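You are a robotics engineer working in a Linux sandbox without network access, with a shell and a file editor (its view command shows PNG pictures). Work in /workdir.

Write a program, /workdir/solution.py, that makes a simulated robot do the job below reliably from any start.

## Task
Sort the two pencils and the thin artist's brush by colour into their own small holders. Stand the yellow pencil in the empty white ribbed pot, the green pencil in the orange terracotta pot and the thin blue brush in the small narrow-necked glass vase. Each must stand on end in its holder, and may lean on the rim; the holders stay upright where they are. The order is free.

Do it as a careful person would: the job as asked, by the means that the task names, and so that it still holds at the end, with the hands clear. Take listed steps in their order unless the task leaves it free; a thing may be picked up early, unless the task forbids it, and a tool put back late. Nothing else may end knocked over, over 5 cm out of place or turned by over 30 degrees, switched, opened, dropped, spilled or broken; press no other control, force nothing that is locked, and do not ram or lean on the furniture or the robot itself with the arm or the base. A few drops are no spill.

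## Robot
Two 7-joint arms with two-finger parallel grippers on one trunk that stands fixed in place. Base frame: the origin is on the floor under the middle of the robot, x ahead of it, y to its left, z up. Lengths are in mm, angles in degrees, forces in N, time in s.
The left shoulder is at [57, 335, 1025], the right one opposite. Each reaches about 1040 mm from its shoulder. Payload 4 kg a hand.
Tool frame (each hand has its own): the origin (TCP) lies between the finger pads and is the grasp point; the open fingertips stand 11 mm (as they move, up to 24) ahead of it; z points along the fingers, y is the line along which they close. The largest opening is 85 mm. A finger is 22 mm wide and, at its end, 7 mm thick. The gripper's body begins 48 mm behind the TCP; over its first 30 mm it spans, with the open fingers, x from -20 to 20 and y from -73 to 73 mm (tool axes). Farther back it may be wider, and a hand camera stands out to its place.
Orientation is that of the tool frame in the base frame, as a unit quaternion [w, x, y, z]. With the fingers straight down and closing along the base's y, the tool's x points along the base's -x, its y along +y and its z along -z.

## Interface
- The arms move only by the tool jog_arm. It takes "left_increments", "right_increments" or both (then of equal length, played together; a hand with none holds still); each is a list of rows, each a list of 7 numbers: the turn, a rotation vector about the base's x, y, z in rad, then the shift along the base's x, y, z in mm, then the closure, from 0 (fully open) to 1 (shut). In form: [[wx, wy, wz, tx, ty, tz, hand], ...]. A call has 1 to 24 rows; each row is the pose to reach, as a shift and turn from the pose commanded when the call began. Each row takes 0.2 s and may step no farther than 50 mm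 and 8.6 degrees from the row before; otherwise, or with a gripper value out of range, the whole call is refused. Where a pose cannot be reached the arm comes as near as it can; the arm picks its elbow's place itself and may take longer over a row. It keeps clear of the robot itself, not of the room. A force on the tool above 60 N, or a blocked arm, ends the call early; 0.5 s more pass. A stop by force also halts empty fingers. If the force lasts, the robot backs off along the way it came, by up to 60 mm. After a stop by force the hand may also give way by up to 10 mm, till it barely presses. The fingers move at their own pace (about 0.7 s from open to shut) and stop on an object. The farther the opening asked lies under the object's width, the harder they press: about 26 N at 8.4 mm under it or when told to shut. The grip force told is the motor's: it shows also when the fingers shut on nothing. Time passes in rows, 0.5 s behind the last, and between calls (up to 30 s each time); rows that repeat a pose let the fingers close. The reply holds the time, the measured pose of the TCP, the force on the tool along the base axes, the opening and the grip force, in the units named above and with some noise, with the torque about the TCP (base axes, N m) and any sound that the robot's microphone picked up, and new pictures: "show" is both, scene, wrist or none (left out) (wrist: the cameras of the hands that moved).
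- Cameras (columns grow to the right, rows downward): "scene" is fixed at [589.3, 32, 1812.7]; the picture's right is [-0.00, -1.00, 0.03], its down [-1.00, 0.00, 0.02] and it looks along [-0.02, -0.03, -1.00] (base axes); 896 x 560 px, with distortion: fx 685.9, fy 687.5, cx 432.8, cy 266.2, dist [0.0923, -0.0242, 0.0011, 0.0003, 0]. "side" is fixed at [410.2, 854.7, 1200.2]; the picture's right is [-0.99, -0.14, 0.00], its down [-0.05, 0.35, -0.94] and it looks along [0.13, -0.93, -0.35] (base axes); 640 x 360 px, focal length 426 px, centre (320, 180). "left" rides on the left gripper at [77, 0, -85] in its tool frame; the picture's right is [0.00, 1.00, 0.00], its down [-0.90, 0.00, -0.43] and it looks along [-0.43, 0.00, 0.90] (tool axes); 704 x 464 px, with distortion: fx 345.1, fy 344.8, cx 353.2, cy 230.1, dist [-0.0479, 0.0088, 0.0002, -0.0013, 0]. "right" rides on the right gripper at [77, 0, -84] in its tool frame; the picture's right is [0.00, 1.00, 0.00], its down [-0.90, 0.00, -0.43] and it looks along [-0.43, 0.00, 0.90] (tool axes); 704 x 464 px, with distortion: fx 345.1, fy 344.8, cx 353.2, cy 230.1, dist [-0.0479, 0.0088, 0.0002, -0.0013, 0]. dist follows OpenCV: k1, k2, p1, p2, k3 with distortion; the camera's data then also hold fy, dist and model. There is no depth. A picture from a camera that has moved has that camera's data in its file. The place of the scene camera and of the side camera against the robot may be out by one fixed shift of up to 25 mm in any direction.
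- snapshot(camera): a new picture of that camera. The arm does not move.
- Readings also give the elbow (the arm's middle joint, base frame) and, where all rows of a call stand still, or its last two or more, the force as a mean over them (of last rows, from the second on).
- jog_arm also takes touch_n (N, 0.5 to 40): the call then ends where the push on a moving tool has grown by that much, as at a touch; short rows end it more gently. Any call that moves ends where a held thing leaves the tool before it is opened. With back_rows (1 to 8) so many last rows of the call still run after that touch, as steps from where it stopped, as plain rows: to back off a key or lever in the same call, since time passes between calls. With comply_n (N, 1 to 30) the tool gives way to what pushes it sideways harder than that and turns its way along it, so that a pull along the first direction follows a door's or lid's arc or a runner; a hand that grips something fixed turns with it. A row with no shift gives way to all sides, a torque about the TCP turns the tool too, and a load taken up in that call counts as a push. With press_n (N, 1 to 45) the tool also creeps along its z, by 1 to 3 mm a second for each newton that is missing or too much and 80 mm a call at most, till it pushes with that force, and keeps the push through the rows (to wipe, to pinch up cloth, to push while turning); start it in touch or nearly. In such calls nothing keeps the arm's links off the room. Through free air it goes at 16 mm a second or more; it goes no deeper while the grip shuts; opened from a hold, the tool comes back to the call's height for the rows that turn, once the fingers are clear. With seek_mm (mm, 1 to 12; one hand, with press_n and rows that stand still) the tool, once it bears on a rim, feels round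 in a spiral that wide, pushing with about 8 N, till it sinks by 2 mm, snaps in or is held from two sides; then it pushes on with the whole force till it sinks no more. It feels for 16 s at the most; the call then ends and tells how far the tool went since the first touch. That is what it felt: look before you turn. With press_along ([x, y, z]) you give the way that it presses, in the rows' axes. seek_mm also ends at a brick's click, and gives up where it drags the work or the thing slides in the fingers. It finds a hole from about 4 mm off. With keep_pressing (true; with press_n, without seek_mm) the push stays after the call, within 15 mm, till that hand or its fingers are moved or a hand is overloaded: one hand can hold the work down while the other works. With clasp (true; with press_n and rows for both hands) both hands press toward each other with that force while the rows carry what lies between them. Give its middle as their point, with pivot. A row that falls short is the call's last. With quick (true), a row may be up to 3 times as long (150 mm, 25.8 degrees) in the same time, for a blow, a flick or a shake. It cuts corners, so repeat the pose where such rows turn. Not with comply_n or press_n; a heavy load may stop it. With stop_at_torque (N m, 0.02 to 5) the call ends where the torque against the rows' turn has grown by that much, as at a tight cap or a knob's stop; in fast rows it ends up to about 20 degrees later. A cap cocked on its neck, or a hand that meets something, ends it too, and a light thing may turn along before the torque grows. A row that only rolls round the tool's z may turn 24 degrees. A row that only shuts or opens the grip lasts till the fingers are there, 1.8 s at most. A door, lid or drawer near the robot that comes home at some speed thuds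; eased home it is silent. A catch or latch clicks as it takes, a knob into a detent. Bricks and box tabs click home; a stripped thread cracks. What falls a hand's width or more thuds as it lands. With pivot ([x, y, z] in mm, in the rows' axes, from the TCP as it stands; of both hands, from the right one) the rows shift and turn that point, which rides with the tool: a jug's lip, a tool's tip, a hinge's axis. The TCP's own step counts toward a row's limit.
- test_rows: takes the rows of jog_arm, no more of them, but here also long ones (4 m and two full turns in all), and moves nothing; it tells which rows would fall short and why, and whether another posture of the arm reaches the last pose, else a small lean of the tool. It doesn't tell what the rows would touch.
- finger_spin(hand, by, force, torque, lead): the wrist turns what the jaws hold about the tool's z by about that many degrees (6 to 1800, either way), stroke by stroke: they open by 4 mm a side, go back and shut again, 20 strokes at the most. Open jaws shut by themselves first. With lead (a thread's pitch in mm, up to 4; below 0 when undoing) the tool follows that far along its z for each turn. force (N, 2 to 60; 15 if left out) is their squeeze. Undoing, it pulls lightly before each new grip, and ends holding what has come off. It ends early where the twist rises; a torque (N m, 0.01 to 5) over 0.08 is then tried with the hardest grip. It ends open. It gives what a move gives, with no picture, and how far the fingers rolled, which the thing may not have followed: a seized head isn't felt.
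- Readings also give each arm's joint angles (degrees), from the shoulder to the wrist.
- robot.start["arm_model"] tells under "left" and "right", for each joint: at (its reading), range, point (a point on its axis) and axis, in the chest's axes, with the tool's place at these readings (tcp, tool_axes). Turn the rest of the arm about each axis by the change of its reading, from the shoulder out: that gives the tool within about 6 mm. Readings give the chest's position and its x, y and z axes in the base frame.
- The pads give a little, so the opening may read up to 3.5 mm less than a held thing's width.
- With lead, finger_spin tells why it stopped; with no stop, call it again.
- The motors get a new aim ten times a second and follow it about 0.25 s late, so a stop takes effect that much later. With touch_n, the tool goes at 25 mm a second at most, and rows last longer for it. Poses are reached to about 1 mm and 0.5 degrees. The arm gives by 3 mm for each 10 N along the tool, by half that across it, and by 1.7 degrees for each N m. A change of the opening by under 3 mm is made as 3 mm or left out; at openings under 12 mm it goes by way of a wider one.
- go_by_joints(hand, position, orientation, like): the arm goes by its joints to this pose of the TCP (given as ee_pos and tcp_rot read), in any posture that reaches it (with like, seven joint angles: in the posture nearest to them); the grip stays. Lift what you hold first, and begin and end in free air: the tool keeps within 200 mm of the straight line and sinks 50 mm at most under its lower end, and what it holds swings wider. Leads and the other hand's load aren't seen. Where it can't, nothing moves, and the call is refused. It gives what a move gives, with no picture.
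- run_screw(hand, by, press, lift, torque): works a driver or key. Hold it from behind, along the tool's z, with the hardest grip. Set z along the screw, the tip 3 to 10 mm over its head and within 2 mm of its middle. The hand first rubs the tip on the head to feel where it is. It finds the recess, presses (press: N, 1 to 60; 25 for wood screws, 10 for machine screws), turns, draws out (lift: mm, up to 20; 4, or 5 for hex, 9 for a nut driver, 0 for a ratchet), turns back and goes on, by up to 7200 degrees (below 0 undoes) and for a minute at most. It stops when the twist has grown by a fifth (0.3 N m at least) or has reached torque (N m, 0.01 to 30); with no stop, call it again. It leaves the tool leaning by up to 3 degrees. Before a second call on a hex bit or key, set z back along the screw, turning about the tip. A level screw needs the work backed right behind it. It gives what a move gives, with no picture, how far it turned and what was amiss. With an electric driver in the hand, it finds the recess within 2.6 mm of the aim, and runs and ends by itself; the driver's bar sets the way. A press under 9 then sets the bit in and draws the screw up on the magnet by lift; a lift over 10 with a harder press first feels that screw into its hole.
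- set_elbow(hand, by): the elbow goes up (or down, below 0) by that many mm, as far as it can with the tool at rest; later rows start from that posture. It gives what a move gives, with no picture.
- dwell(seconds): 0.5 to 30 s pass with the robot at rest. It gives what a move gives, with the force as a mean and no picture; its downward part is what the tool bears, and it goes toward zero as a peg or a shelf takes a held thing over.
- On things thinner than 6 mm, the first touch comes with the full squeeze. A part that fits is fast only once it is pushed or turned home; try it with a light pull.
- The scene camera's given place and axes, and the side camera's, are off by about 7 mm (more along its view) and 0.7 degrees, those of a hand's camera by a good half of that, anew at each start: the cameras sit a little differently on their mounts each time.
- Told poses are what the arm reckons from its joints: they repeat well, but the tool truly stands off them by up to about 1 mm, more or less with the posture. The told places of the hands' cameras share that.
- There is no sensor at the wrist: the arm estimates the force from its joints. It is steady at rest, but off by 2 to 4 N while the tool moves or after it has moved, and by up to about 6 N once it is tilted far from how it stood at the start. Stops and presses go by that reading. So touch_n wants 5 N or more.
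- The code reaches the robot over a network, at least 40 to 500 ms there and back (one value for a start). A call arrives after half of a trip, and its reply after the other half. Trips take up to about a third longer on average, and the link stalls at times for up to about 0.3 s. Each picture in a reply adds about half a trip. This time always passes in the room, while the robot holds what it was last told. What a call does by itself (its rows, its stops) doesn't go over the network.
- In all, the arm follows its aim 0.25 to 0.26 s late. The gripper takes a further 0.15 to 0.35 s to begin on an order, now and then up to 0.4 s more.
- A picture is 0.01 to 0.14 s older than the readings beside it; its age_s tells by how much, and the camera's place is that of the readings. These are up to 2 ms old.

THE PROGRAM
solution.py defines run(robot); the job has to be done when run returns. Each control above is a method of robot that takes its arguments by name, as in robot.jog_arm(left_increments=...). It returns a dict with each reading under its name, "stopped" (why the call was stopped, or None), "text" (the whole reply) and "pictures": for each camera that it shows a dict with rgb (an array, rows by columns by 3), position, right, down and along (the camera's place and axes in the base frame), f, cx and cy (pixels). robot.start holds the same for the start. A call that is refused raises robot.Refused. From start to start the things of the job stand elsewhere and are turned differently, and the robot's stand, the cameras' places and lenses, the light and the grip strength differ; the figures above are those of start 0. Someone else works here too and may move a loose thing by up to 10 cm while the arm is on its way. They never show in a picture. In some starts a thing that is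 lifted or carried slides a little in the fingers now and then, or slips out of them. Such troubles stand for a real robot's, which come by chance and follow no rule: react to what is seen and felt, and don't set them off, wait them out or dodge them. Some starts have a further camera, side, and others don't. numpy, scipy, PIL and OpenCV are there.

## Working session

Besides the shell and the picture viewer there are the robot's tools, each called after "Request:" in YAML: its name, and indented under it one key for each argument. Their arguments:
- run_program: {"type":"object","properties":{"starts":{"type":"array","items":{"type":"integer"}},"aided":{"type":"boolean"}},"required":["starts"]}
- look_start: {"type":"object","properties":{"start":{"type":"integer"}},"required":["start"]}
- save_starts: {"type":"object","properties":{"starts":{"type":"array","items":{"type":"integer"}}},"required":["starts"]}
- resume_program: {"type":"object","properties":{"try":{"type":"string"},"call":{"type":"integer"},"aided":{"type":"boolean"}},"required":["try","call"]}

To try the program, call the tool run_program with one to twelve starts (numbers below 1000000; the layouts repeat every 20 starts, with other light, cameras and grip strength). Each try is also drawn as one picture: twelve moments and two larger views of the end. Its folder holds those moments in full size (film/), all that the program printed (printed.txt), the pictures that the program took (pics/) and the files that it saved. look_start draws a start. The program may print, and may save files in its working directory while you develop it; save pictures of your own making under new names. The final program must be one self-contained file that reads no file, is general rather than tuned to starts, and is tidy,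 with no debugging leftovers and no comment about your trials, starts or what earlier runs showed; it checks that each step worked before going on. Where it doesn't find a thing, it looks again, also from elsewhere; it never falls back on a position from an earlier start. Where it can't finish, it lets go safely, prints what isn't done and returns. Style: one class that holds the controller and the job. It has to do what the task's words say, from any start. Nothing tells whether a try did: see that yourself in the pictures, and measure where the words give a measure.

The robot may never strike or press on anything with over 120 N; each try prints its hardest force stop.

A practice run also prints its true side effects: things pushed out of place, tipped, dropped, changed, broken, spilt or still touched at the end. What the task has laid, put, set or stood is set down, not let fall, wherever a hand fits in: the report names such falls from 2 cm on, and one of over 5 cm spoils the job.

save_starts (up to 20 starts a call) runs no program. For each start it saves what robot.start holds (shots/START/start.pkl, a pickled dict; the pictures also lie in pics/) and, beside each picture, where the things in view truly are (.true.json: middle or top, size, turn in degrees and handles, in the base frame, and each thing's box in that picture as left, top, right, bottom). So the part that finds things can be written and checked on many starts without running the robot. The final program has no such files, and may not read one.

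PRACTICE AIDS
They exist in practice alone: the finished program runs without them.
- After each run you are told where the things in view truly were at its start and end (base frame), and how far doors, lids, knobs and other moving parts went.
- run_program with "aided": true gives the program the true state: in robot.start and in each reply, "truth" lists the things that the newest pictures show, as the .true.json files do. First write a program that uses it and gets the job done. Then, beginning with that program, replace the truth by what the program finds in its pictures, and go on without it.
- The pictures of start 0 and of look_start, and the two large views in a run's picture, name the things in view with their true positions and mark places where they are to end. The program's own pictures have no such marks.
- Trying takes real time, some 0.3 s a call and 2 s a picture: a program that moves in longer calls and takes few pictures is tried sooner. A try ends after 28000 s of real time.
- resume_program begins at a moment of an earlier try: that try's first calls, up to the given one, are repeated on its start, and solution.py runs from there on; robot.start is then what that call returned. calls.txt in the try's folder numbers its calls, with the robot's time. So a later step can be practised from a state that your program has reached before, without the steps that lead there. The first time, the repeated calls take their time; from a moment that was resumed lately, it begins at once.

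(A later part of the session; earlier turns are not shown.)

```bash
cd /workdir && cat dev/p1_head.py dev/p2_cam.py
```

```text
"""Stand two pencils and an artist's brush in their holders.

The three cameras are calibrated against each other on the grain of the table, and stereo
views from the hands give a map of the clutter. One hand pinches a stick near its upper end
and turns it upright over the holder; the other hand's camera measures how the stick sits in
the fingers and where the mouth is, while the stick is lowered and set down.

Lengths are in mm and angles in degrees, in the base frame unless said otherwise.
"""
import contextlib
import itertools
from types import SimpleNamespace as Record

import cv2
import numpy as np
from scipy import ndimage
from scipy.optimize import least_squares
from scipy.spatial.transform import Rotation

TABLE = 760.0
UP = np.array([0.0, 0.0, 1.0])
SIDE = {"left": 1, "right": -1}
OTHER = {"left": "right", "right": "left"}
CAMERAS = ("left", "right", "scene")
FULL_OPENING = 85.0
FINGERTIP = 24.0
PAD_HALF = 11.0
CAMERA_AT = np.array([77.0, 0.0, -85.0])
PINCH_AT = np.array([0.0, 0.0, 19.0])
LOOSE = 13.0
PINCH = 24.0
FETCH = 30.0
RELEASE = 40.0
HOVER = 100.0
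ATTEMPTS = 14
SEARCH_PLACES = [(500, 0), (520, 260), (520, -260), (780, 130), (780, -180), (960, 0)]
CELL = 8.0
ROOM_CORNER = np.array([200.0, -1000.0, 720.0])
ROOM_CELLS = (160, 250, 100)

# Holders: heights of rim and floor; radii of the rim's ridge, of the mouth and of the floor;
# the outline as stacked cylinders (radius, top); how high over the rim a stick is brought in,
# in case it has slid down in the fingers (headroom), and how well it must be lined up (play);
# and the lean and the foot's offset from the middle with which it comes to rest against the rim.
WHITE_POT = dict(name="white ribbed pot", tint="grey", rim=852.0, floor=765.5, ring=51.0, mouth=49.0,
                 base=42.0, outline=[(56, 853)], headroom=30.0, play=2.0, lean=7.7, offset=33.0)
CLAY_POT = dict(name="terracotta pot", tint="clay", rim=857.0, floor=766.0, ring=56.0, mouth=52.0,
                base=37.0, outline=[(59, 858)], headroom=30.0, play=2.0, lean=10.4, offset=31.0)
VASE = dict(name="glass vase", tint=None, rim=909.0, floor=772.0, ring=10.8, mouth=8.0, base=24.0,
            outline=[(35, 815), (24, 845), (13, 910)], headroom=70.0, play=1.3, lean=0.0, offset=0.0)

# Sticks: whole length, the painted part and the place of the grip, all measured from the
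# blunt end (the eraser, or the tail of the handle); and how much paint may be too faint to see.
PENCIL = dict(length=174.0, paint=(24.0, 160.0), grip=140.0, faint=14.0, radius=3.8, reversible=True)
BRUSH = dict(length=224.0, paint=(0.0, 164.5), grip=163.0, faint=60.0, radius=4.6, reversible=False)
JOBS = [(dict(PENCIL, name="yellow pencil", tint="yellow"), WHITE_POT),
        (dict(PENCIL, name="green pencil", tint="green"), CLAY_POT),
        (dict(BRUSH, name="blue brush", tint="blue"), VASE)]


# ---------------------------------------------------------------------------- geometry

def unit(v):
    v = np.asarray(v, float)
    return v / np.maximum(np.linalg.norm(v, axis=-1, keepdims=True), 1e-9)


def turn(axis, degrees):
    """Rotation matrices about one axis, for one angle or an array of them."""
    x, y, z = unit(axis)
    k = np.array([[0, -z, y], [z, 0, -x], [-y, x, 0]])
    a = np.radians(degrees)[..., None, None]
    return np.eye(3) + np.sin(a) * k + (1 - np.cos(a)) * (k @ k)


def heading(degrees):
    a = np.radians(degrees)
    return np.array([np.cos(a), np.sin(a), 0.0])


def bearing(v):
    return np.degrees(np.arctan2(v[..., 1], v[..., 0]))


def wrap(degrees):
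    return (degrees + 180) % 360 - 180


def angle_between(a, b):
    return float(np.degrees(np.arccos(np.clip(unit(a) @ unit(b), -1, 1))))


def hand_axes(yaw, pitch):
    """Tool axes with the camera's side toward yaw and the fingers raised from straight down
    toward that side by pitch."""
    return turn(UP, yaw) @ turn([0, -1, 0], pitch) @ np.diag([1.0, -1.0, -1.0])


def hand_spheres(opening):
    """Spheres (x, y, z, radius) in the tool frame that cover the hand; the fingers come first."""
    fingers = [(0, s * (opening / 2 + 6), z, 12) for s in (1, -1) for z in (12, -4, -20)]
    links = [(0, s * y, z, 18) for s in (1, -1)
             for y, z in ((34 + opening / 4, -48), (52 + opening / 12, -70), (26, -85))]
    rest = [(0, 0, -62, 22), (0, 0, -125, 41), (-40, 0, -106, 29), (79, 0, -105, 22),
            (52, 0, -120, 14), (56, 24, -157, 27), (56, -24, -157, 27), (0, 0, -175, 43),
            (0, 0, -215, 43), (0, 0, -255, 47), (0, 0, -310, 68)]
    return np.array(fingers + links + rest, float)


def grid(origin, across, down, columns, rows):
    return (np.asarray(origin, float) + np.arange(rows)[:, None, None] * np.asarray(down, float)
            + np.arange(columns)[None, :, None] * np.asarray(across, float))


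def level_grid(corner, size, z, step):
    """Points of a level rectangle: rows run along x, columns along y."""
    return grid((corner[0], corner[1], z), (0, step, 0), (step, 0, 0),
                int(size[1] / step) + 1, int(size[0] / step) + 1)


def distance_field(solid):
    """For each cell of the room, the distance to the nearest solid one."""
    nearest = ndimage.distance_transform_edt(~solid, return_distances=False, return_indices=True)
    for steps, own in zip(nearest, np.indices(solid.shape, np.int32, sparse=True)):
        steps -= own
        steps *= steps
    return np.sqrt(nearest.sum(0, dtype=np.float32)) * np.float32(CELL)


# ---------------------------------------------------------------------------- kinematics

def make_arm(model, chest, chest_axes):
    arm = Record(at=np.array(model["at"]), limits=np.array(model["range"]),
                 points=chest + np.array(model["point"]) @ chest_axes,
                 axes=np.array(model["axis"]) @ chest_axes,
                 tcp=chest + np.array(model["tcp"]) @ chest_axes,
                 tool=Rotation.from_matrix((np.array(model["tool_axes"]) @ chest_axes).T).as_matrix())
    tcp, arm.upright_tool, points, axes = forward(arm, np.zeros(7))
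    arm.signs = np.sign(axes[:, 1] + axes[:, 2])
    arm.shoulder = np.array([points[0, 0], points[0, 1], points[1, 2]])
    arm.lengths = np.diff([points[1, 2], points[3, 2], points[5, 2], tcp[2]])
    return arm


def forward(arm, q):
    """Tool position and axes, and each joint's point and axis, for joint angles (..., 7)."""
    rot = np.broadcast_to(np.eye(3), q.shape[:-1] + (3, 3))
    shift = np.zeros(q.shape[:-1] + (3,))
    points, axes = [], []
    for i in range(7):
        points.append(rot @ arm.points[i] + shift)
        axes.append(rot @ arm.axes[i])
        rot = rot @ turn(arm.axes[i], q[..., i] - arm.at[i])
        shift = points[-1] - rot @ arm.points[i]
    return rot @ arm.tcp + shift, rot @ arm.tool, np.stack(points, -2), np.stack(axes, -2)


def postures(arm, p, rot):
    """Joint angles (n, k, 7), elbows (n, k, 3) and costs (n, k) of k postures for n poses.

    The small side offsets of the links are left out. The cost is infinite out of reach, and
    grows near the joints' ends, near full stretch and as the elbow swings away from the top."""
    upper, fore, hand = arm.lengths
    swivel, back, flip = (a.ravel() for a in np.meshgrid(np.arange(-60, 61, 15), (0, 1), (0, 1)))
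    line = (p - hand * rot[:, :, 2] - arm.shoulder)[:, None]
    span = np.linalg.norm(line, axis=-1, keepdims=True)
    way = line / span
    along = (span ** 2 + upper ** 2 - fore ** 2) / (2 * span)
    top = unit(UP - way * way[..., 2:])
    a = np.radians(swivel)[:, None]
    elbow = way * along + np.sqrt(np.maximum(upper ** 2 - along ** 2, 0)) * (
        top * np.cos(a) + np.cross(way, top) * np.sin(a))
    frame, q = np.eye(3), []
    for link, other_way in ((elbow, back), (line - elbow, 0), (rot[:, None, :, 2], flip)):
        local = (unit(link)[..., None, :] @ frame)[..., 0, :]
        q.append(wrap(bearing(local) + 180 * other_way))
        q.append(np.degrees(np.arccos(np.clip(local[..., 2], -1, 1))) * (1 - 2 * other_way))
        frame = frame @ turn(UP, q[-2]) @ turn([0, 1, 0], q[-1])
    rest = np.swapaxes(frame, -1, -2) @ (rot @ arm.upright_tool.T)[:, None]
    q = np.stack(q + [bearing(rest[..., 0])], -1) * arm.signs
    margin = np.minimum(q - arm.limits[:, 0], arm.limits[:, 1] - q)
    cost = ((np.maximum(22 - margin, 0) / 10) ** 2).sum(-1) + (swivel / 50) ** 2
    cost += (q[..., 2] / 120) ** 2 + (q[..., 0] / 150) ** 2 + (q[..., 4] / 200) ** 2
    spare = upper + fore - span[..., 0]
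    cost += (np.maximum(45 - spare, 0) / 20) ** 2
    cost[(margin.min(-1) < 4) | (along[..., 0] > upper) | (spare < 8)] = np.inf
    return q, arm.shoulder + elbow, cost


def arm_spheres(arm, p, rot, elbow, opening):
    """Centres (..., s, 3) and radii (s) of spheres that cover the hand and the arm."""
    hand = hand_spheres(opening)
    centres = p[..., None, :] + hand[:, :3] @ np.swapaxes(rot, -1, -2)
    wrist, elbow = centres[..., -1:, :], elbow[..., None, :]
    t = np.array([0.25, 0.5, 0.75, 1.0])[:, None]
    links = [wrist + t * (elbow - wrist), elbow + t * (arm.shoulder - elbow)]
    return (np.concatenate([centres] + links, -2),
            np.r_[hand[:, 3], 52, 52, 58, 72, 62, 58, 58, 70])


# ---------------------------------------------------------------------------- cameras

def make_view(picture, camera):
    axes = np.column_stack([picture["right"], picture["down"], picture["along"]])
    view = Record(camera=camera, rgb=np.ascontiguousarray(picture["rgb"], dtype=np.uint8),
                  told_position=np.array(picture["position"], float),
                  told_axes=Rotation.from_matrix(axes).as_matrix(),
                  focal=np.array([picture["f"], picture.get("fy", picture["f"])]),
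                  centre=np.array([picture["cx"], picture["cy"]]),
                  dist=np.array(picture.get("dist", np.zeros(5)), float))
    view.clear = np.zeros(view.rgb.shape[:2], np.uint8)
    view.clear[2:-2, 2:-2] = 255
    if camera != "scene":
        finger = np.array([(95, 30), (165, 30), (235, 110), (400, 150), (400, 260), (0, 260),
                           (0, 205), (125, 205), (95, 120)])
        for side in (1, -1):
            cv2.fillPoly(view.clear, [(finger * (side, 1) + view.centre).astype(np.int32)], 0)
    mount(view, np.zeros(6))
    return view


def mount(view, error):
    """Correct the camera's told place by a shift and a turn in its own axes."""
    view.position = view.told_position + view.told_axes @ error[:3]
    view.axes = view.told_axes @ Rotation.from_rotvec(np.radians(error[3:6])).as_matrix()


def project(view, points):
    local = (np.asarray(points, float) - view.position) @ view.axes
    depth = np.maximum(local[..., 2], 1e-3)
    x, y = local[..., 0] / depth, local[..., 1] / depth
    outside = x * x + y * y > 2.2
    r2 = np.minimum(x * x + y * y, 2.2)
    k1, k2, p1, p2, k3 = view.dist
    gain = 1 + r2 * (k1 + r2 * (k2 + r2 * k3))
    pixels = np.stack([x * gain + 2 * p1 * x * y + p2 * (r2 + 2 * x * x),
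                       y * gain + 2 * p2 * x * y + p1 * (r2 + 2 * y * y)], -1)
    return np.where(outside[..., None], -1e4, pixels * view.focal + view.centre)


def sample(view, points, image):
    """The image's values at a grid of points in the room, and where the camera sees them."""
    parts = np.array_split(points, points.size // 150000 + 1)
    pixels = np.concatenate([np.float32(project(view, part)) for part in parts])
    values = cv2.remap(image, pixels, None, cv2.INTER_LINEAR, borderMode=cv2.BORDER_REPLICATE)
    return values, cv2.remap(view.clear, pixels, None, cv2.INTER_NEAREST) > 0


def footprint(view, points):
    """Length on a level plane that one pixel covers at these points."""
    sight = np.subtract(view.position, points, dtype=np.float32)
    return (sight ** 2).sum(-1) / np.maximum(sight[..., 2], 1) / view.focal[0]


def log_grey(view):
    return np.log(cv2.cvtColor(view.rgb, cv2.COLOR_RGB2GRAY).astype(np.float32) + 12)


def grain_map(view, points):
    grey, seen = sample(view, points, log_grey(view))
    grain = cv2.GaussianBlur(grey, (0, 0), 1) - cv2.GaussianBlur(grey, (0, 0), 5)
    return np.uint8(np.clip(128 + 1600 * grain, 0, 255)), seen & (footprint(view, points) < 3.6)


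def match_grain(first, second, reach, spacing, half=20):
    """Cells of the first map, and how far off (in cells) the second shows the same grain."""
    both = cv2.erode((first[1] & second[1]).astype(np.uint8), np.ones((2 * half + 13,) * 2, np.uint8))
    wide = half + reach
    cells, offsets = [], []
    for r in range(wide, both.shape[0] - wide, spacing):
        for c in range(wide, both.shape[1] - wide, spacing):
            if not both[r, c]:
                continue
            score = cv2.matchTemplate(second[0][r - wide:r + wide + 1, c - wide:c + wide + 1],
                                      first[0][r - half:r + half + 1, c - half:c + half + 1],
                                      cv2.TM_CCOEFF_NORMED)
            peak = find_peak(score, sharpness=0.006)
            if peak is not None and score.max() > 0.6:
                cells.append((r, c))
                offsets.append(peak - reach)
    return np.array(cells), np.array(offsets)


def find_peak(score, sharpness=0.0):
    """Row and column of a map's highest point, between cells; None if blunt or at the edge."""
    r, c = np.unravel_index(np.argmax(score), score.shape)
    if not (0 < r < score.shape[0] - 1 and 0 < c < score.shape[1] - 1):
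        return None
    n = score[r - 1:r + 2, c - 1:c + 2].astype(float)
    slope = np.array([n[2, 1] - n[0, 1], n[1, 2] - n[1, 0]]) / 2
    mixed = (n[2, 2] + n[0, 0] - n[0, 2] - n[2, 0]) / 4
    bend = np.array([[n[2, 1] + n[0, 1] - 2 * n[1, 1], mixed],
                     [mixed, n[1, 2] + n[1, 0] - 2 * n[1, 1]]])
    if np.linalg.eigvalsh(bend)[1] >= -sharpness:
        return None
    return np.array([r, c]) - np.clip(np.linalg.solve(bend, slope), -1, 1)


def calibrate(views):
    """Mounting errors of the cameras that make all views agree on the table's grain, and the
    typical disagreement that is left."""
    step = 1.25
    points = level_grid((300, -700), (850, 1400), TABLE, step)
    spread = np.array([3, 3, 3, 0.4, 0.4, 0.4] * 2 + [15, 15, 15, 0.8, 0.8, 0.8])
    errors, pairs = np.zeros(18), []

    def apply(errors):
        for view in views:
            mount(view, errors.reshape(3, 6)[CAMERAS.index(view.camera)])

    def hit(view, rays):
        rays = rays @ view.axes.T
        return view.position[:2] + rays[:, :2] * (TABLE - view.position[2]) / rays[:, 2:]

    def gaps(errors):
        apply(errors)
        return [hit(a, rays_a) - hit(b, rays_b) for a, rays_a, b, rays_b in pairs]

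    for reach, spacing, scales in ((40, 48, (20, 8, 3, 1.5)), (5, 30, (1.5, 1.0))):
        apply(errors)
        maps, pairs = [grain_map(view, points) for view in views], []
        for i, a in enumerate(views):
            for j, b in enumerate(views[:i]):
                cells, offsets = match_grain(maps[i], maps[j], reach, spacing)
                if len(cells) >= 6:
                    here = points[cells[:, 0], cells[:, 1]]
                    there = here + np.pad(offsets * step, ((0, 0), (0, 1)))
                    pairs.append((a, (here - a.position) @ a.axes, b, (there - b.position) @ b.axes))
        if len(pairs) < 6:
            return errors.reshape(3, 6), np.inf
        for scale in scales:
            weights = [1 / (1 + (g ** 2).sum(1, keepdims=True) / scale ** 2) for g in gaps(errors)]
            weights = [w * min(1, np.sqrt(8 / (w ** 2).sum())) for w in weights]
            errors = least_squares(
                lambda e: np.concatenate([(g * w).ravel() for g, w in zip(gaps(e), weights)]
                                         + [e / spread]), errors, method="lm").x
    return errors.reshape(3, 6), np.median(np.linalg.norm(np.vstack(gaps(errors)), axis=1))


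def disparities(first, second, widest):
    """How far each pixel is shifted in the second picture; matched in bands to spare memory."""
    matcher = cv2.StereoSGBM_create(0, widest, 7, P1=600, P2=2400, disp12MaxDiff=1,
                                    uniquenessRatio=12, speckleWindowSize=120, speckleRange=1,
                                    mode=cv2.STEREO_SGBM_MODE_HH)
    bands = []
    for row in range(0, len(first), 100):
        band = slice(max(row - 30, 0), row + 130)
        bands.append(matcher.compute(first[band].copy(), second[band].copy())[row - band.start:][:100])
    return np.vstack(bands) / np.float32(16)


def stereo_points(a, b):
    """Points of the room from two pictures taken by one camera that was shifted across its view."""
    base, focal, widest = np.linalg.norm(b.position - a.position), a.focal[0], 96
    across = unit(b.position - a.position)
    down = unit(np.cross(a.axes[:, 2], across))
    columns, rows = (np.abs([across, down] @ a.axes[:, :2]) @ a.clear.shape[::-1]).astype(int)
    rays = grid(np.cross(across, down) - (across * (columns / 2 + widest) + down * rows / 2) / focal,
                across / focal, down / focal, columns + 2 * widest, rows)
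    images, seen = zip(*(sample(v, v.position + 500 * rays,
                                cv2.GaussianBlur(np.uint8(np.sqrt(v.rgb * 255.0)), (0, 0), 0.7))
                         for v in (a, b)))
    seen = [ndimage.minimum_filter(s, 9) for s in seen]
    shift = disparities(*images, widest)
    mirrored = disparities(images[1][:, ::-1], images[0][:, ::-1], widest)[:, ::-1]
    r, c = np.indices(shift.shape, sparse=True)
    c = np.clip(np.round(c - shift).astype(int), 0, c.max())
    good = (shift > 8) & seen[0] & seen[1][r, c] & (np.abs(mirrored[r, c] - shift) < 1)
    shift, rays = shift[good], rays[good]
    excess = shift - focal * base * rays[:, 2] / (TABLE - a.position[2])
    if (np.abs(excess) < 2).sum() > 2000:
        bias = np.median(excess[np.abs(excess) < 2])
        shift -= np.median(excess[np.abs(excess - bias) < 0.6])
    return np.float32(a.position + rays * (focal * base / shift)[:, None])
```

```bash
cd /workdir && cat dev/p3_find.py
```

```text
# ---------------------------------------------------------------------------- finding things

def tint_map(view, tint):
    """Per pixel, how strongly it shows a colour: about 0.2 on the paint, 0 or less on wood."""
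    r, g, b = np.moveaxis(cv2.GaussianBlur(view.rgb, (0, 0), 0.6) * np.float32(view.gain), -1, 0)
    excess = {"yellow": lambda: np.minimum(2 * g - r - b, 2.5 * (r - b) - 2 * (g - b)),
              "green": lambda: g - np.maximum(r, b),
              "blue": lambda: b - g,
              "clay": lambda: r + b - 2 * g - 2 * np.maximum(b - 0.8 * g, 0),
              "grey": lambda: 0.7 * (1.8 * np.min([r, g, b], axis=0) - np.max([r, g, b], axis=0)),
              "wood": lambda: np.minimum(r - g, g - b)}[tint]()
    return excess / (r + g + b + 30)


def thin_lines(image, points, view, length, through):
    """Straight runs of thin colour, by how well they fill a length: middles and directions."""
    values, seen = sample(view, points, image)
    across, down = points[0, 1] - points[0, 0], points[1, 0] - points[0, 0]
    step = np.linalg.norm(across)
    disc = cv2.getStructuringElement(cv2.MORPH_ELLIPSE, (int(8 / step) * 2 + 1,) * 2)
    thin = np.minimum(cv2.morphologyEx(values, cv2.MORPH_TOPHAT, disc), values + 0.02)
    spots = points[(thin > 0.055) & seen]
    while len(spots) * step ** 2 >= 100:
        found, best = None, 0
        for a in np.radians(np.arange(0, 180, 1.5)):
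            way = unit(across) * np.cos(a) + unit(down) * np.sin(a)
            side = unit(down) * np.cos(a) - unit(across) * np.sin(a)
            u, v = spots @ way, spots @ side
            u0, v0 = u.min() - length, v.min() - 8
            counts = np.zeros((int((v.max() - v0) / 2) + 5, int((u.max() + length - u0) / 6) + 1), np.float32)
            np.add.at(counts, (((v - v0) / 2).astype(int), ((u - u0) / 6).astype(int)), step ** 2)
            filled = np.sqrt(np.clip(cv2.blur(counts, (1, 3)) / 12, 0, 1))
            cover = cv2.blur(filled, (int(length / 12) * 2 + 1, 1))
            if through is not None:
                cover[np.abs(v0 + 2 * np.arange(len(cover)) - through @ side) > 25] = 0
            i, j = np.unravel_index(cover.argmax(), cover.shape)
            if cover[i, j] > best:
                best, normal = cover[i, j], np.cross(way, side)
                found = (way * (u0 + 6 * j + 3) + side * (v0 + 2 * i + 1)
                         + normal * (points[0, 0] @ normal), way)
        if found is None:
            return
        yield found
        middle, way = found
        aside = np.linalg.norm(np.cross(spots - middle, way), axis=1)
        spots = spots[(aside > 9) | (np.abs((spots - middle) @ way) > 0.7 * length)]


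def follow_paint(image, view, length, normal, middle, way):
    """The run of paint along a rough line, on the plane with that normal; or None.

    Gives its two ends, the share between them that shows paint, and the mass of colour along it."""
    along, across = np.arange(-length, length), np.arange(-13, 13.1, 0.5)
    for _ in range(3):
        side = np.cross(normal, way)
        strip = middle + along[:, None, None] * way + across[:, None] * side
        values, seen = sample(view, strip, image)
        values = cv2.blur(values, (1, 3))
        flanks = np.maximum(values[:, :7].mean(1), values[:, -7:].mean(1))
        core = values[:, 16:-16].max(1)
        seen = seen[:, 20:-20].all(1)
        strength = np.minimum(core - flanks, core + 0.03) * seen
        level = np.percentile(strength[np.abs(along) < length / 2], 75)
        painted = strength > max(0.4 * level, 0.035)
        runs, count = ndimage.label(ndimage.binary_closing(painted, np.ones(11)) | painted)
        if not count:
            return None
        run = runs == np.bincount(runs[painted]).argmax()
        used = run & painted
        if used.sum() < 40:
            return None
        body = np.maximum(values - ((core + np.maximum(flanks, -0.1)) / 2)[:, None], 0)[:, 8:-8]
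        centres = body @ across[8:-8] / (body.sum(1) + 1e-6)
        weights = np.ones(used.sum())
        for _ in range(4):
            slope, offset = np.polyfit(along[used], centres[used], 1, w=weights)
            weights = 1 / np.hypot(1, (centres[used] - offset - slope * along[used]) / 0.4)
        ends = middle + along[run][[0, -1], None] * (way + slope * side) + offset * side
        middle, way = ends.mean(0), unit(way + slope * side)
    return Record(ends=ends, length=np.linalg.norm(ends[1] - ends[0]), cover=used.sum() / run.sum(),
                  masses=body[run].sum(1))


def trace_paint(view, stick, points, through=None, benefit=0.0):
    """Runs of a stick's paint on the plane of a grid of points, the clearest first.

    benefit is added to the tint."""
    image = tint_map(view, stick["tint"]) + benefit
    length = np.ptp(stick["paint"])
    normal = unit(np.cross(points[0, 1] - points[0, 0], points[1, 0] - points[0, 0]))
    lines = itertools.islice(thin_lines(image, points, view, length, through), 5)
    return filter(None, (follow_paint(image, view, length, normal, *line) for line in lines))


def is_lookalike(view, stick, paint):
    """Tell whether a run of paint lacks the bare table on both sides, as a book's edge does, or
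    is the green pencil, whose edges blend with the wood into yellow."""
    side = np.cross(UP, unit(paint.ends[1] - paint.ends[0]))
    strip = np.linspace(*paint.ends, 30) + np.array([-10, 10, -3, -1.5, 0, 1.5, 3])[:, None, None] * side
    wood = np.median(sample(view, strip[:2], tint_map(view, "wood"))[0], axis=1).min()
    green = np.median(sample(view, strip[2:], tint_map(view, "green"))[0].max(0))
    return wood < 0.062 or (stick["tint"] == "yellow" and green > 0.005)


def find_lying(view, stick, near=None):
    """All that looks like the stick, lying on the table and seen whole: for each, the blunt end
    and the way to the other end."""
    z = TABLE + stick["radius"]
    points = (level_grid((280, -650), (800, 1300), z, 1.5) if near is None
              else level_grid(near[:2] - 190, (380, 380), z, 1.0))
    start, stop = stick["paint"]
    found = []
    for paint in trace_paint(view, stick, points):
        whole = paint.cover >= 0.8 and -stick["faint"] < paint.length - (stop - start) < 14
        if not whole or (near is None and is_lookalike(view, stick, paint)):
            continue
        way = unit(paint.ends[1] - paint.ends[0])
        if stick["reversible"]:
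            beyond = np.arange(3, 21)[:, None] * way
            cool = sample(view, np.array([paint.ends[0] - beyond, paint.ends[1] + beyond]),
                          tint_map(view, "blue"))[0].mean(1)
            way *= 1 if cool[0] > cool[1] else -1  # The ferrule is cooler in colour than the point.
            blunt = paint.ends.mean(0) - way * (start + stop) / 2
        else:
            third = len(paint.masses) // 3
            forwards = paint.masses[:third].mean() < paint.masses[-third:].mean()
            way *= 1 if forwards else -1
            blunt = paint.ends[int(forwards)] - way * stop
        middle = blunt + way * stick["length"] / 2
        if all(np.linalg.norm(middle - other.middle) > 25 for other in found):
            found.append(Record(blunt=blunt, way=way, middle=middle, flat=True, blur=footprint(view, middle)))
    return found


def find_agreed(views, stick):
    """A lying stick on which two views agree, as the sharpest of them shows it; or None."""
    found = [lying for view in views for lying in find_lying(view, stick)]
    agreed = [a for a, b in itertools.permutations(found, 2)
              if np.linalg.norm(a.middle - b.middle) < 10 and angle_between(a.way, b.way) < 5]
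    return min(agreed, default=None, key=lambda lying: lying.blur)


def thin_colour(view, stick, near, benefit=0.03):
    """Per pixel, from 0 to 1, how clearly it shows a thin line of the stick's colour.

    benefit is the tint that is granted to a line which shows no colour at all."""
    size = int(view.focal[0] * 9 / np.linalg.norm(near - view.position)) * 2 + 3
    image = tint_map(view, stick["tint"])
    thin = np.minimum(cv2.morphologyEx(image, cv2.MORPH_TOPHAT, np.ones((size, size))), image + benefit)
    return np.clip(cv2.GaussianBlur(cv2.dilate(thin, np.ones((3, 3))), (0, 0), 1) / 0.08, 0, 1)


def find_propped(views, stick, near, others):
    """A stick in any position, by the points of the room that three views show in its colour,
    away from the other sticks.

    Its upper end is taken for the point, and a hidden part is supposed to lie below."""
    points = np.vstack([level_grid(near[:2] - 210, (420, 420), z, 3) for z in np.arange(3, 200, 3) + TABLE])
    votes = sum(np.multiply(*sample(view, points, thin_colour(view, stick, near))) for view in views)
    cloud = points[votes > max(2.6, 0.8 * votes.max())]
    for other in others:
        cloud = cloud[np.linalg.norm(cloud[:, None] - other, axis=-1).min(1) > 16]
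    if len(cloud) < 20:
        return None
    best, inliers = 9, None
    for a, b in cloud[np.random.default_rng(0).integers(len(cloud), size=(500, 2))]:
        if 25 < np.linalg.norm(b - a) < 170:
            cells = ((cloud - (a + b) / 2) @ unit(b - a)) // 5
            aside = np.linalg.norm(np.cross(cloud - a, unit(b - a)), axis=1) + 100 * (np.abs(cells) > 30)
            thin = np.setdiff1d(cells[aside < 4], cells[(aside > 12) & (aside < 22)])
            if len(thin) > best:
                best, inliers = len(thin), cloud[(aside < 8) & np.isin(cells, thin)]
    if inliers is None:
        return None
    centre = inliers.mean(0)
    way = np.linalg.svd(inliers - centre, full_matrices=False)[2][0]
    way *= np.copysign(1, way[2])
    blunt = centre + way * (np.percentile((inliers - centre) @ way, 98) - stick["paint"][1])
    return Record(blunt=blunt, way=way, middle=blunt + way * stick["length"] / 2, flat=False)


def rim_map(view, holder, points):
    """For each point of a level grid, how well the holder's rim shows round it (up to 1), and
    what share of that rim is in view."""
    step = np.linalg.norm(points[0, 1] - points[0, 0])
    gap = 2.8 if holder["tint"] is None else 4.5
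    pad = int((holder["ring"] + gap) / step) + 2
    rows, columns = points.shape[:2]
    wide = grid(points[0, 0] - (pad * step, pad * step, 0), (0, step, 0), (step, 0, 0),
                columns + 2 * pad, rows + 2 * pad)
    grey, seen = sample(view, wide, log_grey(view))
    seen = np.float32(seen & (footprint(view, wide) < 1.2 * gap))

    def moved(image, radius, way):
        shift = np.float32([[1, 0, pad + radius * way[1] / step], [0, 1, pad + radius * way[0] / step]])
        return cv2.warpAffine(image, shift, (columns, rows), flags=cv2.INTER_LINEAR | cv2.WARP_INVERSE_MAP)

    def across(image, way):
        return [moved(image, holder["ring"] + d, way) for d in (-gap, 0, gap)]

    if holder["tint"] is None:
        # A glass rim is dark or, where it mirrors something light, less warm than what is behind it.
        warmth = np.maximum(view.rgb @ np.float32(view.gain * (1, 0, -0.5)), 0)
        warmth = sample(view, wide, np.log(warmth + 20))[0]
    else:
        tinted = np.clip(sample(view, wide, tint_map(view, holder["tint"]))[0] / 0.08, 0, 1)
    total, share, colour = (np.zeros((rows, columns), np.float32) for _ in range(3))
    for way in map(heading, range(0, 360, 12)):
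        here = moved(seen, holder["ring"], way)
        if holder["tint"] is None:
            profiles = across(grey, way), across(warmth, way)
            dips = [np.minimum(inner, outer) - on for inner, on, outer in profiles]
            total += here * np.tanh(np.maximum(np.maximum(*dips), -0.03) / 0.2)
        else:
            inner, on, outer = across(grey, way)
            colour_step = moved(tinted, holder["ring"], way) - moved(tinted, holder["ring"] + gap, way)
            outside = np.maximum(np.tanh((on - outer) / 0.15), 1.5 * colour_step - 0.5)
            total += here * (np.tanh((on - inner) / 0.15) + outside) / 2
            colour += here * moved(tinted, 0.8 * holder["ring"], way)
        share += here
    score = total / np.maximum(share, 20)
    if holder["tint"] is not None:
        score *= np.clip(2.5 * colour / np.maximum(share, 1) - 1, 0, 1)
    return score, share / 30


def find_rim(views, holder, near=None, reach=130):
    """The middle of the holder's rim as the views agree on it, or None."""
    step = 1.0 if holder["tint"] is None else 2.0
    points = (level_grid((300, -700), (850, 1300), holder["rim"], step) if near is None
              else level_grid(near[:2] - reach, (2 * reach,) * 2, holder["rim"], step))
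    votes = np.zeros(points.shape[:2], np.float32)
    for view in views:
        score, share = rim_map(view, holder, points)
        votes += (cv2.dilate(score, np.ones((3, 3))) - 0.2) * (share > 0.6)
    centre = points[np.unravel_index(votes.argmax(), votes.shape)]
    points = level_grid(centre[:2] - 6, (12, 12), holder["rim"], 0.5)
    information, weighted, scores = np.zeros((2, 2)), np.zeros(2), []
    for view in views:
        score, share = rim_map(view, holder, points)
        peak = find_peak(cv2.GaussianBlur(score, (0, 0), 1.5))
        if peak is None or score.max() < 0.4 or share.mean() < 0.6:
            continue
        sight = centre - view.position
        way = unit(sight)
        weight = (np.eye(3) - np.outer(way, way))[:2, :2] * score.max() / (1 + (sight @ sight) / 300 ** 2)
        information += weight
        weighted += weight @ (points[0, 0, :2] + 0.5 * peak)
        scores.append(float(score.max()))
    if not scores:
        return None
    return Record(centre=np.r_[np.linalg.solve(information, weighted), holder["rim"]], count=len(scores))


def find_standing(views, stick, holder, rim):
    """Foot and top of the stick if two views show it standing in the holder, else None.

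    Lines across the rim are tried too, so that a stick which lies there isn't mistaken."""
    slack = holder["mouth"] - stick["radius"]
    ring = np.array([heading(a) for a in np.arange(0, 360, 4 if slack > 10 else 45)])
    feet = level_grid(-np.full(2, holder["base"]), (2 * holder["base"],) * 2, 0, holder["base"] / 7)
    feet = feet[np.linalg.norm(feet, axis=-1) <= holder["base"]] + (rim[0], rim[1], holder["floor"])
    feet = np.vstack([feet, rim + 8 * UP + (holder["mouth"] + 35) * ring])
    ways = unit(rim + slack * ring - feet[:, None]).reshape(-1, 3)
    feet = np.repeat(feet, len(ring), axis=0)
    start, stop = stick["paint"]
    along = np.linspace(start + 4 if stick["reversible"] else 70, stop - 6, 24)
    points = feet[:, None] + along[:, None] * ways[:, None]
    # Against the light green is nearly black, and behind glass blue is pale.
    benefit = {"yellow": 0.03, "green": 0.07, "blue": 0.05}[stick["tint"]]
    scores = []
    for view in views:
        values, weights = sample(view, points, thin_colour(view, stick, rim, benefit))
        if holder["tint"] is not None:
            # Inside a pot the paint shows only through the mouth, and in the pot's own colour.
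            sight = view.position - points
            crossing = points + sight * ((rim[2] - points[..., 2]) / sight[..., 2])[..., None]
            through_mouth = np.linalg.norm(crossing - rim, axis=-1) < holder["mouth"]
            weights = weights * np.where(points[..., 2] > rim[2] - 5, 1, 0.25 * through_mouth)
        scores.append((values * weights).sum(1) / (weights.sum(1) + 1))
    scores = np.sort(scores, axis=0)[::-1]
    best = (scores[1] + 0.3 * scores.sum(0)).argmax()
    if scores[1, best] < 0.6 or feet[best, 2] > rim[2]:
        return None
    return feet[best], feet[best] + stick["length"] * ways[best]
```

```bash
cd /workdir && cat dev/p4_ctl.py
```

```text
# ---------------------------------------------------------------------------- the job

def run(robot):
    Sorter(robot).work()


class Sorter:
    """Controller and job. A step that goes wrong raises RuntimeError and is taken up again."""

    def __init__(self, robot):
        self.robot = robot
        self.readings = {}
        self.note(robot.start)
        chest = np.array(robot.start["chest position"]), np.array(robot.start["chest axes"])
        self.arms = {h: make_arm(robot.start["arm_model"][h], *chest) for h in SIDE}
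        self.closure = {h: 0.0 for h in SIDE}
        self.held = {h: None for h in SIDE}
        self.trail = {h: [] for h in SIDE}
        self.mounts = {c: np.zeros(6) for c in CAMERAS}
        self.gains = {c: np.ones(3) for c in CAMERAS}
        self.clutter = None
        self.front = 0.0
        self.rims = {}
        self.standing = {}
        self.lying = {}
        self.last_seen = {}
        self.tries = {stick["name"]: 0 for stick, _ in JOBS}

    # ------------------------------------------------------------------------ readings

    def note(self, reply):
        self.readings.update({k: v for k, v in reply.items() if k.startswith(tuple(SIDE))})
        return reply.get("stopped")

    def pose(self, hand):
        w, x, y, z = self.readings[f"{hand}_tcp_rot"]
        return np.array(self.readings[f"{hand}_ee_pos"]), Rotation.from_quat([x, y, z, w]).as_matrix()

    def joints(self, hand):
        return np.array(self.readings[f"{hand}_joint angles"])

    def opening(self, hand):
        return self.readings[f"{hand}_gripper_width"]

    def look(self, camera):
        view = make_view(self.robot.snapshot(camera=camera)["pictures"][camera], camera)
        mount(view, self.mounts[camera])
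        view.gain = self.gains[camera]
        return view

    # ------------------------------------------------------------------------ clearance

    def room_gap(self, points):
        """Distance from points to the nearest clutter or holder, the table left out."""
        gap = np.full(points.shape[:-1], 500.0)
        if self.clutter is not None:
            cells = np.clip((points - ROOM_CORNER) // CELL, 0, np.array(ROOM_CELLS) - 1).astype(int)
            gap = self.clutter[cells[..., 0], cells[..., 1], cells[..., 2]]
        for _, holder in JOBS:
            if holder["name"] in self.rims:
                aside = np.linalg.norm(points[..., :2] - self.rims[holder["name"]][:2], axis=-1)
                for radius, top in holder["outline"]:
                    out, over = aside - radius, points[..., 2] - top
                    gap = np.minimum(gap, np.hypot(np.maximum(out, 0), np.maximum(over, 0)))
        for foot, top in self.standing.values():
            along = np.clip((points - foot) @ (top - foot) / ((top - foot) @ (top - foot)), 0, 1)
            nearest = foot + along[..., None] * (top - foot)
            gap = np.minimum(gap, np.linalg.norm(points - nearest, axis=-1) - 14)
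        return gap

    def body(self, hand, q=None):
        """Spheres that cover an arm and what it holds, as it stands or in a given posture."""
        p, rot, points, _ = forward(self.arms[hand], self.joints(hand) if q is None else q)
        centres, radii = arm_spheres(self.arms[hand], p, rot, points[3], self.opening(hand))
        if self.held[hand] is not None:
            centres = np.vstack([centres, p + self.stick_points(self.held[hand]) @ rot.T])
            radii = np.r_[radii, np.full(len(centres) - len(radii), 15)]
        return centres, radii

    @staticmethod
    def stick_points(hold):
        return hold.tip + np.linspace(0, hold.stick["length"], 9)[:, None] * hold.way

    def other_sticks(self, stick):
        """Points along each of the other sticks, as it lies or stands."""
        ends = {name: (lying.blunt, 2 * lying.middle - lying.blunt)
                for name, lying in self.lying.items() if lying is not None}
        ends.update(self.standing)
        return [np.linspace(*pair, 20) for name, pair in ends.items() if name != stick["name"]]

    def crowding(self, hand, p, rot, elbow, opening, other):
        """Cost of an arm's nearness to the room, the trunk and the other arm's spheres, if those
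        are given; infinite where it would touch."""
        centres, radii = arm_spheres(self.arms[hand], p, rot, elbow, opening)
        gap = self.room_gap(centres) - radii
        gap[..., 6:] = np.minimum(gap[..., 6:], centres[..., 6:, 2] - radii[6:] - TABLE)
        gap = np.minimum(gap, np.linalg.norm(centres[..., :2], axis=-1) - radii - 90)
        to_base = centres[..., :-5, :] - self.arms[hand].shoulder
        to_base[..., 2] = np.maximum(to_base[..., 2], 0)
        gap[..., :-5] = np.minimum(gap[..., :-5], np.linalg.norm(to_base, axis=-1) - radii[:-5] - 70)
        if other is not None:
            for centre, radius in zip(*other):
                gap = np.minimum(gap, np.linalg.norm(centres - centre, axis=-1) - radii - radius - 25)
        wanted = np.where(centres[..., 2] > 1050, 80, 35)
        cost = (np.maximum(1 - gap / wanted, 0) ** 2).sum(-1) * 2
        return np.where(gap.min(-1) < 2, np.inf, cost)

    def rate(self, hand, stages, other=None):
        """Best posture for each of n candidates that pass through stages (p, rot, opening).

        Gives the joint angles (stages, n, 7) and the costs (n)."""
        solved = [postures(self.arms[hand], p, rot) for p, rot, _ in stages]
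        total = sum(cost for _, _, cost in solved) / len(stages)
        for (a, _, _), (b, _, _) in zip(solved, solved[1:]):
            total += ((a - b) ** 2).sum(-1) / 90 ** 2
        total[total > np.sort(total, axis=1)[:, 7:8]] = np.inf
        for (p, rot, opening), (_, elbow, _) in zip(stages, solved):
            n, k = np.nonzero(np.isfinite(total))
            total[n, k] += self.crowding(hand, p[n], rot[n], elbow[n, k], opening, other)
        near = (((solved[0][0] - self.joints(hand)) / 400) ** 2).sum(-1)
        n, k = np.arange(len(total)), (total + near).argmin(1)
        return np.array([q[n, k] for q, _, _ in solved]), total[n, k]

    # ------------------------------------------------------------------------ motion

    def rows(self, hand, goals, step):
        """Poses from the present one through the goals, in steps that jog_arm takes."""
        p, rot = self.pose(hand)
        path = []
        for goal, goal_rot in goals:
            swing = Rotation.from_matrix(goal_rot @ rot.T).as_rotvec()
            count = int(max(np.linalg.norm(goal - p), np.linalg.norm(swing) * 300) / step) + 1
            path += [(p + (goal - p) * t, Rotation.from_rotvec(swing * t).as_matrix() @ rot)
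                     for t in np.arange(1, count + 1) / count]
            p, rot = goal, goal_rot
        return path

    def increments(self, hand, path):
        p, rot = self.pose(hand)
        return {f"{hand}_increments": [
            np.r_[Rotation.from_matrix(r @ rot.T).as_rotvec(), x - p, self.closure[hand]].tolist()
            for x, r in path]}

    def glide(self, hand, *goals, step=30, touch=None):
        """Move in straight lines through the goals (p, rot). Tells whether a touch ended it."""
        path = self.rows(hand, goals, step)
        extra = {} if touch is None else {"touch_n": touch}
        for i in range(0, len(path), 24):
            stopped = self.note(self.robot.jog_arm(**self.increments(hand, path[i:i + 24]), **extra))
            self.check_hold(hand, stopped)
            if stopped and touch is None:
                raise RuntimeError(f"the {hand} arm was stopped: {stopped}")
            if stopped:
                return True
        short = self.pose(hand)[0] - goals[-1][0]
        if touch is not None and 3 < np.linalg.norm(short) < 40:
            # Held up by a push too soft to count as a touch: take the pressure off.
            self.nudge(hand, short.tolist(), rows=1)
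            return True
        if np.linalg.norm(short) > 8:
            raise RuntimeError(f"the {hand} hand fell short of its goal")
        return False

    def nudge(self, hand, shift, rows):
        row = [0, 0, 0, *shift, self.closure[hand]]
        self.note(self.robot.jog_arm(**{f"{hand}_increments": [row] * rows}))

    def fingers(self, hand, opening):
        self.closure[hand] = 1 - opening / FULL_OPENING
        self.nudge(hand, (0, 0, 0), rows=6)

    def check_hold(self, hand, stopped):
        if self.held[hand] is not None and (self.opening(hand) < 1.2 or "left the tool" in (stopped or "")):
            name, self.held[hand] = self.held[hand].stick["name"], None
            self.last_seen[name] = self.pose(hand)[0]
            raise RuntimeError(f"the {name} has slipped out of the fingers")

    def route_cost(self, hand, stops):
        """Cost of moving by the joints through a list of postures."""
        q = np.vstack([np.linspace(a, b, int(np.abs(a - b).max() / 4) + 2)[1:]
                       for a, b in zip(stops, stops[1:])])
        p, rot, points, _ = forward(self.arms[hand], q)
        other = self.body(OTHER[hand])
        cost = self.crowding(hand, p, rot, points[:, 3], self.opening(hand), other)
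        cost += (np.maximum(np.abs(p[:, 1]) - 700, 0) / 50) ** 2 + (np.maximum(p[:, 2] - 1350, 0) / 50) ** 2
        if self.held[hand] is not None:
            stick = p[:, None] + self.stick_points(self.held[hand]) @ np.swapaxes(rot, 1, 2)
            gap = np.minimum(self.room_gap(stick), stick[..., 2] - TABLE).min(1)
            for centre, radius in zip(*other):
                gap = np.minimum(gap, np.linalg.norm(stick - centre, axis=-1).min(1) - radius - 20)
            cost += np.where(gap < 8, np.inf, 3 * np.maximum(1 - gap / 45, 0) ** 2)
            cost += np.maximum(self.front + 60 - stick[..., 0].mean(1), 0) / 40
        return cost.max() + cost.sum() / 10 + len(q) / 30 + 0.3 * len(stops)

    def routes(self, hand, goal):
        """Clear ways from the present posture to the goal's, the best first."""
        arm, start = self.arms[hand], self.joints(hand)

        def shifted(q, by):
            p, rot = forward(arm, q)[:2]
            options, _, cost = postures(arm, (p + by)[None], rot[None])
            cost = cost[0] + ((options[0] - q) ** 2).sum(-1) / 30 ** 2
            return [options[0, cost.argmin()]] if np.isfinite(cost.min()) else []

        shifts = [(0, 0, 90), (-80, 0, 160), (-60, 150 * SIDE[hand], 130), (-140, -50 * SIDE[hand], 20)]
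        leads, tails = ([[]] + [shifted(q, by) for by in shifts] for q in (start, goal))
        options = [a + b for a in leads for b in tails]
        options += [shifted((start + goal) / 2, by) for by in shifts + [(100, 0, 60), (0, 0, 250)]]
        costs = [self.route_cost(hand, [start] + via + [goal]) for via in options]
        return [options[i] + [goal] for i in np.argsort(costs) if np.isfinite(costs[i])]

    def swing(self, hand, goal):
        """Go by the joints to a posture, on a way that is clear. Tells whether it got there."""
        self.back_out(hand)
        for attempt in range(3):
            routes = self.routes(hand, goal)
            if len(routes) <= attempt:
                return False
            try:
                for stop in routes[attempt]:
                    start = self.joints(hand)
                    for q in np.linspace(start, stop, int(np.abs(stop - start).max() / 75) + 2)[1:]:
                        self.advance(hand, q)
                return True
            except self.robot.Refused:
                continue
        return False

    def advance(self, hand, q):
        """One leg of a way. An arm that bears on something after it goes back, and all clutter
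        gets a wider berth from then on."""
        start = self.joints(hand)
        self.go(hand, q)
        if np.linalg.norm(self.readings[f"{hand}_force"]) > 15:
            self.go(hand, start)
            if self.clutter is not None:
                self.clutter -= CELL
            raise RuntimeError(f"the {hand} arm has brushed against something")
        self.trail[hand] = self.trail[hand][-2:] + [start]

    def back_out(self, hand):
        """Take an arm that stands too close to something back the way it came."""
        while self.trail[hand]:
            elbow = np.array(self.readings[f"{hand}_elbow"])
            if np.isfinite(self.crowding(hand, *self.pose(hand), elbow, self.opening(hand), None)):
                return
            self.go(hand, self.trail[hand].pop())

    def go(self, hand, q):
        p, rot = forward(self.arms[hand], q)[:2]
        stopped = self.note(self.robot.go_by_joints(
            hand=hand, position=p.tolist(), like=q.tolist(),
            orientation=np.roll(Rotation.from_matrix(rot).as_quat(), 1).tolist()))
        self.check_hold(hand, stopped)
        if stopped:
            raise RuntimeError(f"the {hand} arm was stopped: {stopped}")

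    def visit(self, hand, p, yaw, pitch):
        """Bring the hand to a pose in free air. Tells whether it got there."""
        p, rot = np.array(p, float), hand_axes(yaw, pitch)
        if np.abs(self.pose(hand)[0] - p).max() < 10 and np.abs(self.pose(hand)[1] - rot).max() < 0.05:
            return True
        q, cost = self.rate(hand, [(p[None], rot[None], self.opening(hand))], self.body(OTHER[hand]))
        return bool(np.isfinite(cost[0])) and self.swing(hand, q[0, 0])

    def park(self, hand):
        return self.visit(hand, (410, 480 * SIDE[hand], 1180), -45 * SIDE[hand], 60)

    # ------------------------------------------------------------------------ survey

    def survey(self):
        """Look the table over, calibrate the cameras, find the holders and map the clutter."""
        views = [make_view(self.robot.start["pictures"][h], h) for h in SIDE]
        triples = []
        p, rot = self.pose("right")
        self.glide("right", (np.array([440, -430, 1170.0]), rot))
        for hand, side in SIDE.items():
            if self.visit(hand, (520, 170 * side, 1130), -90 * side, 35):
                views.append(self.look(hand))
            for p, pitch in (((520, 170 * side, 1180), 42), ((600, 200 * side, 1230), 78)):
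                if self.visit(hand, p, 0, pitch):
                    triples.append(self.look_thrice(hand))
                    views += triples[-1][::2]
            if self.park(hand):
                views.append(self.look(hand))
        views.append(self.look("scene"))
        errors, left_over = calibrate(views)
        if left_over > 3 or not triples:
            raise RuntimeError("the cameras could not be calibrated")
        self.mounts = dict(zip(CAMERAS, errors))
        for _, view, _ in triples:
            mount(view, self.mounts[view.camera])
        self.balance_colours(views)
        for _, holder in JOBS:
            rim = find_rim(views, holder)
            if rim is not None and rim.count >= 2:
                self.rims[holder["name"]] = rim.centre
        self.map_clutter([stereo_points(*pair) for triple in triples
                          for pair in itertools.combinations(triple, 2)])

    def look_thrice(self, hand):
        """Pictures from the corners of a small triangle that lies across the camera's view."""
        views = [self.look(hand)]
        p, rot = self.pose(hand)
        for shift in ((-30 * SIDE[hand], -52, 0), (-60 * SIDE[hand], 0, 0)):
            self.glide(hand, (p + views[0].told_axes @ shift, rot), step=20)
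            views.append(self.look(hand))
        return views

    def balance_colours(self, views):
        """Gains for each camera that give the table its usual colour."""
        points = level_grid((450, -400), (250, 800), TABLE, 4)
        for camera in CAMERAS:
            own = [view for view in views if view.camera == camera]
            wood = np.median(np.vstack([rgb[seen] for rgb, seen in
                                        (sample(view, points, view.rgb) for view in own)]), axis=0)
            self.gains[camera] = np.clip(np.array([1.42, 1, 0.62]) * wood[1] / wood, 0.8, 1.25)
            for view in own:
                view.gain = self.gains[camera]

    def map_clutter(self, clouds):
        """The table's front edge, and a distance field of all on it but for the holders.

        A surface counts where two stereo pairs show it. Low things are taken as solid down
        to the table; high ones, whose undersides aren't seen, get a wide berth."""
        flat = np.concatenate([points[np.abs(points[:, 2] - TABLE) < 8, 0] for points in clouds])
        self.front = float(np.percentile(flat, 0.2))
        solid, votes = np.zeros(ROOM_CELLS, bool), np.zeros(ROOM_CELLS, np.uint8)
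        for points in clouds:
            cells = ((points - ROOM_CORNER) // CELL).astype(int)
            keep = (points[:, 2] > TABLE + 22) & (points[:, 0] > 380)
            keep &= ((cells >= 0) & (cells < ROOM_CELLS)).all(1)
            for _, holder in JOBS:
                if holder["name"] in self.rims:
                    aside = np.linalg.norm(points[:, :2] - self.rims[holder["name"]][:2], axis=1)
                    keep &= (aside > holder["outline"][0][0] + 25) | (points[:, 2] > holder["rim"] + 50)
            counts = np.zeros(ROOM_CELLS, np.float32)
            np.add.at(counts, tuple(cells[keep].T), 1)
            surface = (counts > 0) & (ndimage.uniform_filter(counts, 3) > 15.5 / 27)
            solid |= surface
            votes += ndimage.maximum_filter(surface, 3)
        solid &= votes >= 2
        high = ROOM_CORNER[2] + CELL * np.arange(ROOM_CELLS[2]) > 1000
        low = np.maximum.accumulate((solid & ~high)[..., ::-1], axis=2)[..., ::-1]
        self.clutter = np.minimum(distance_field(low) - 4, distance_field(solid & high) - 24)
```

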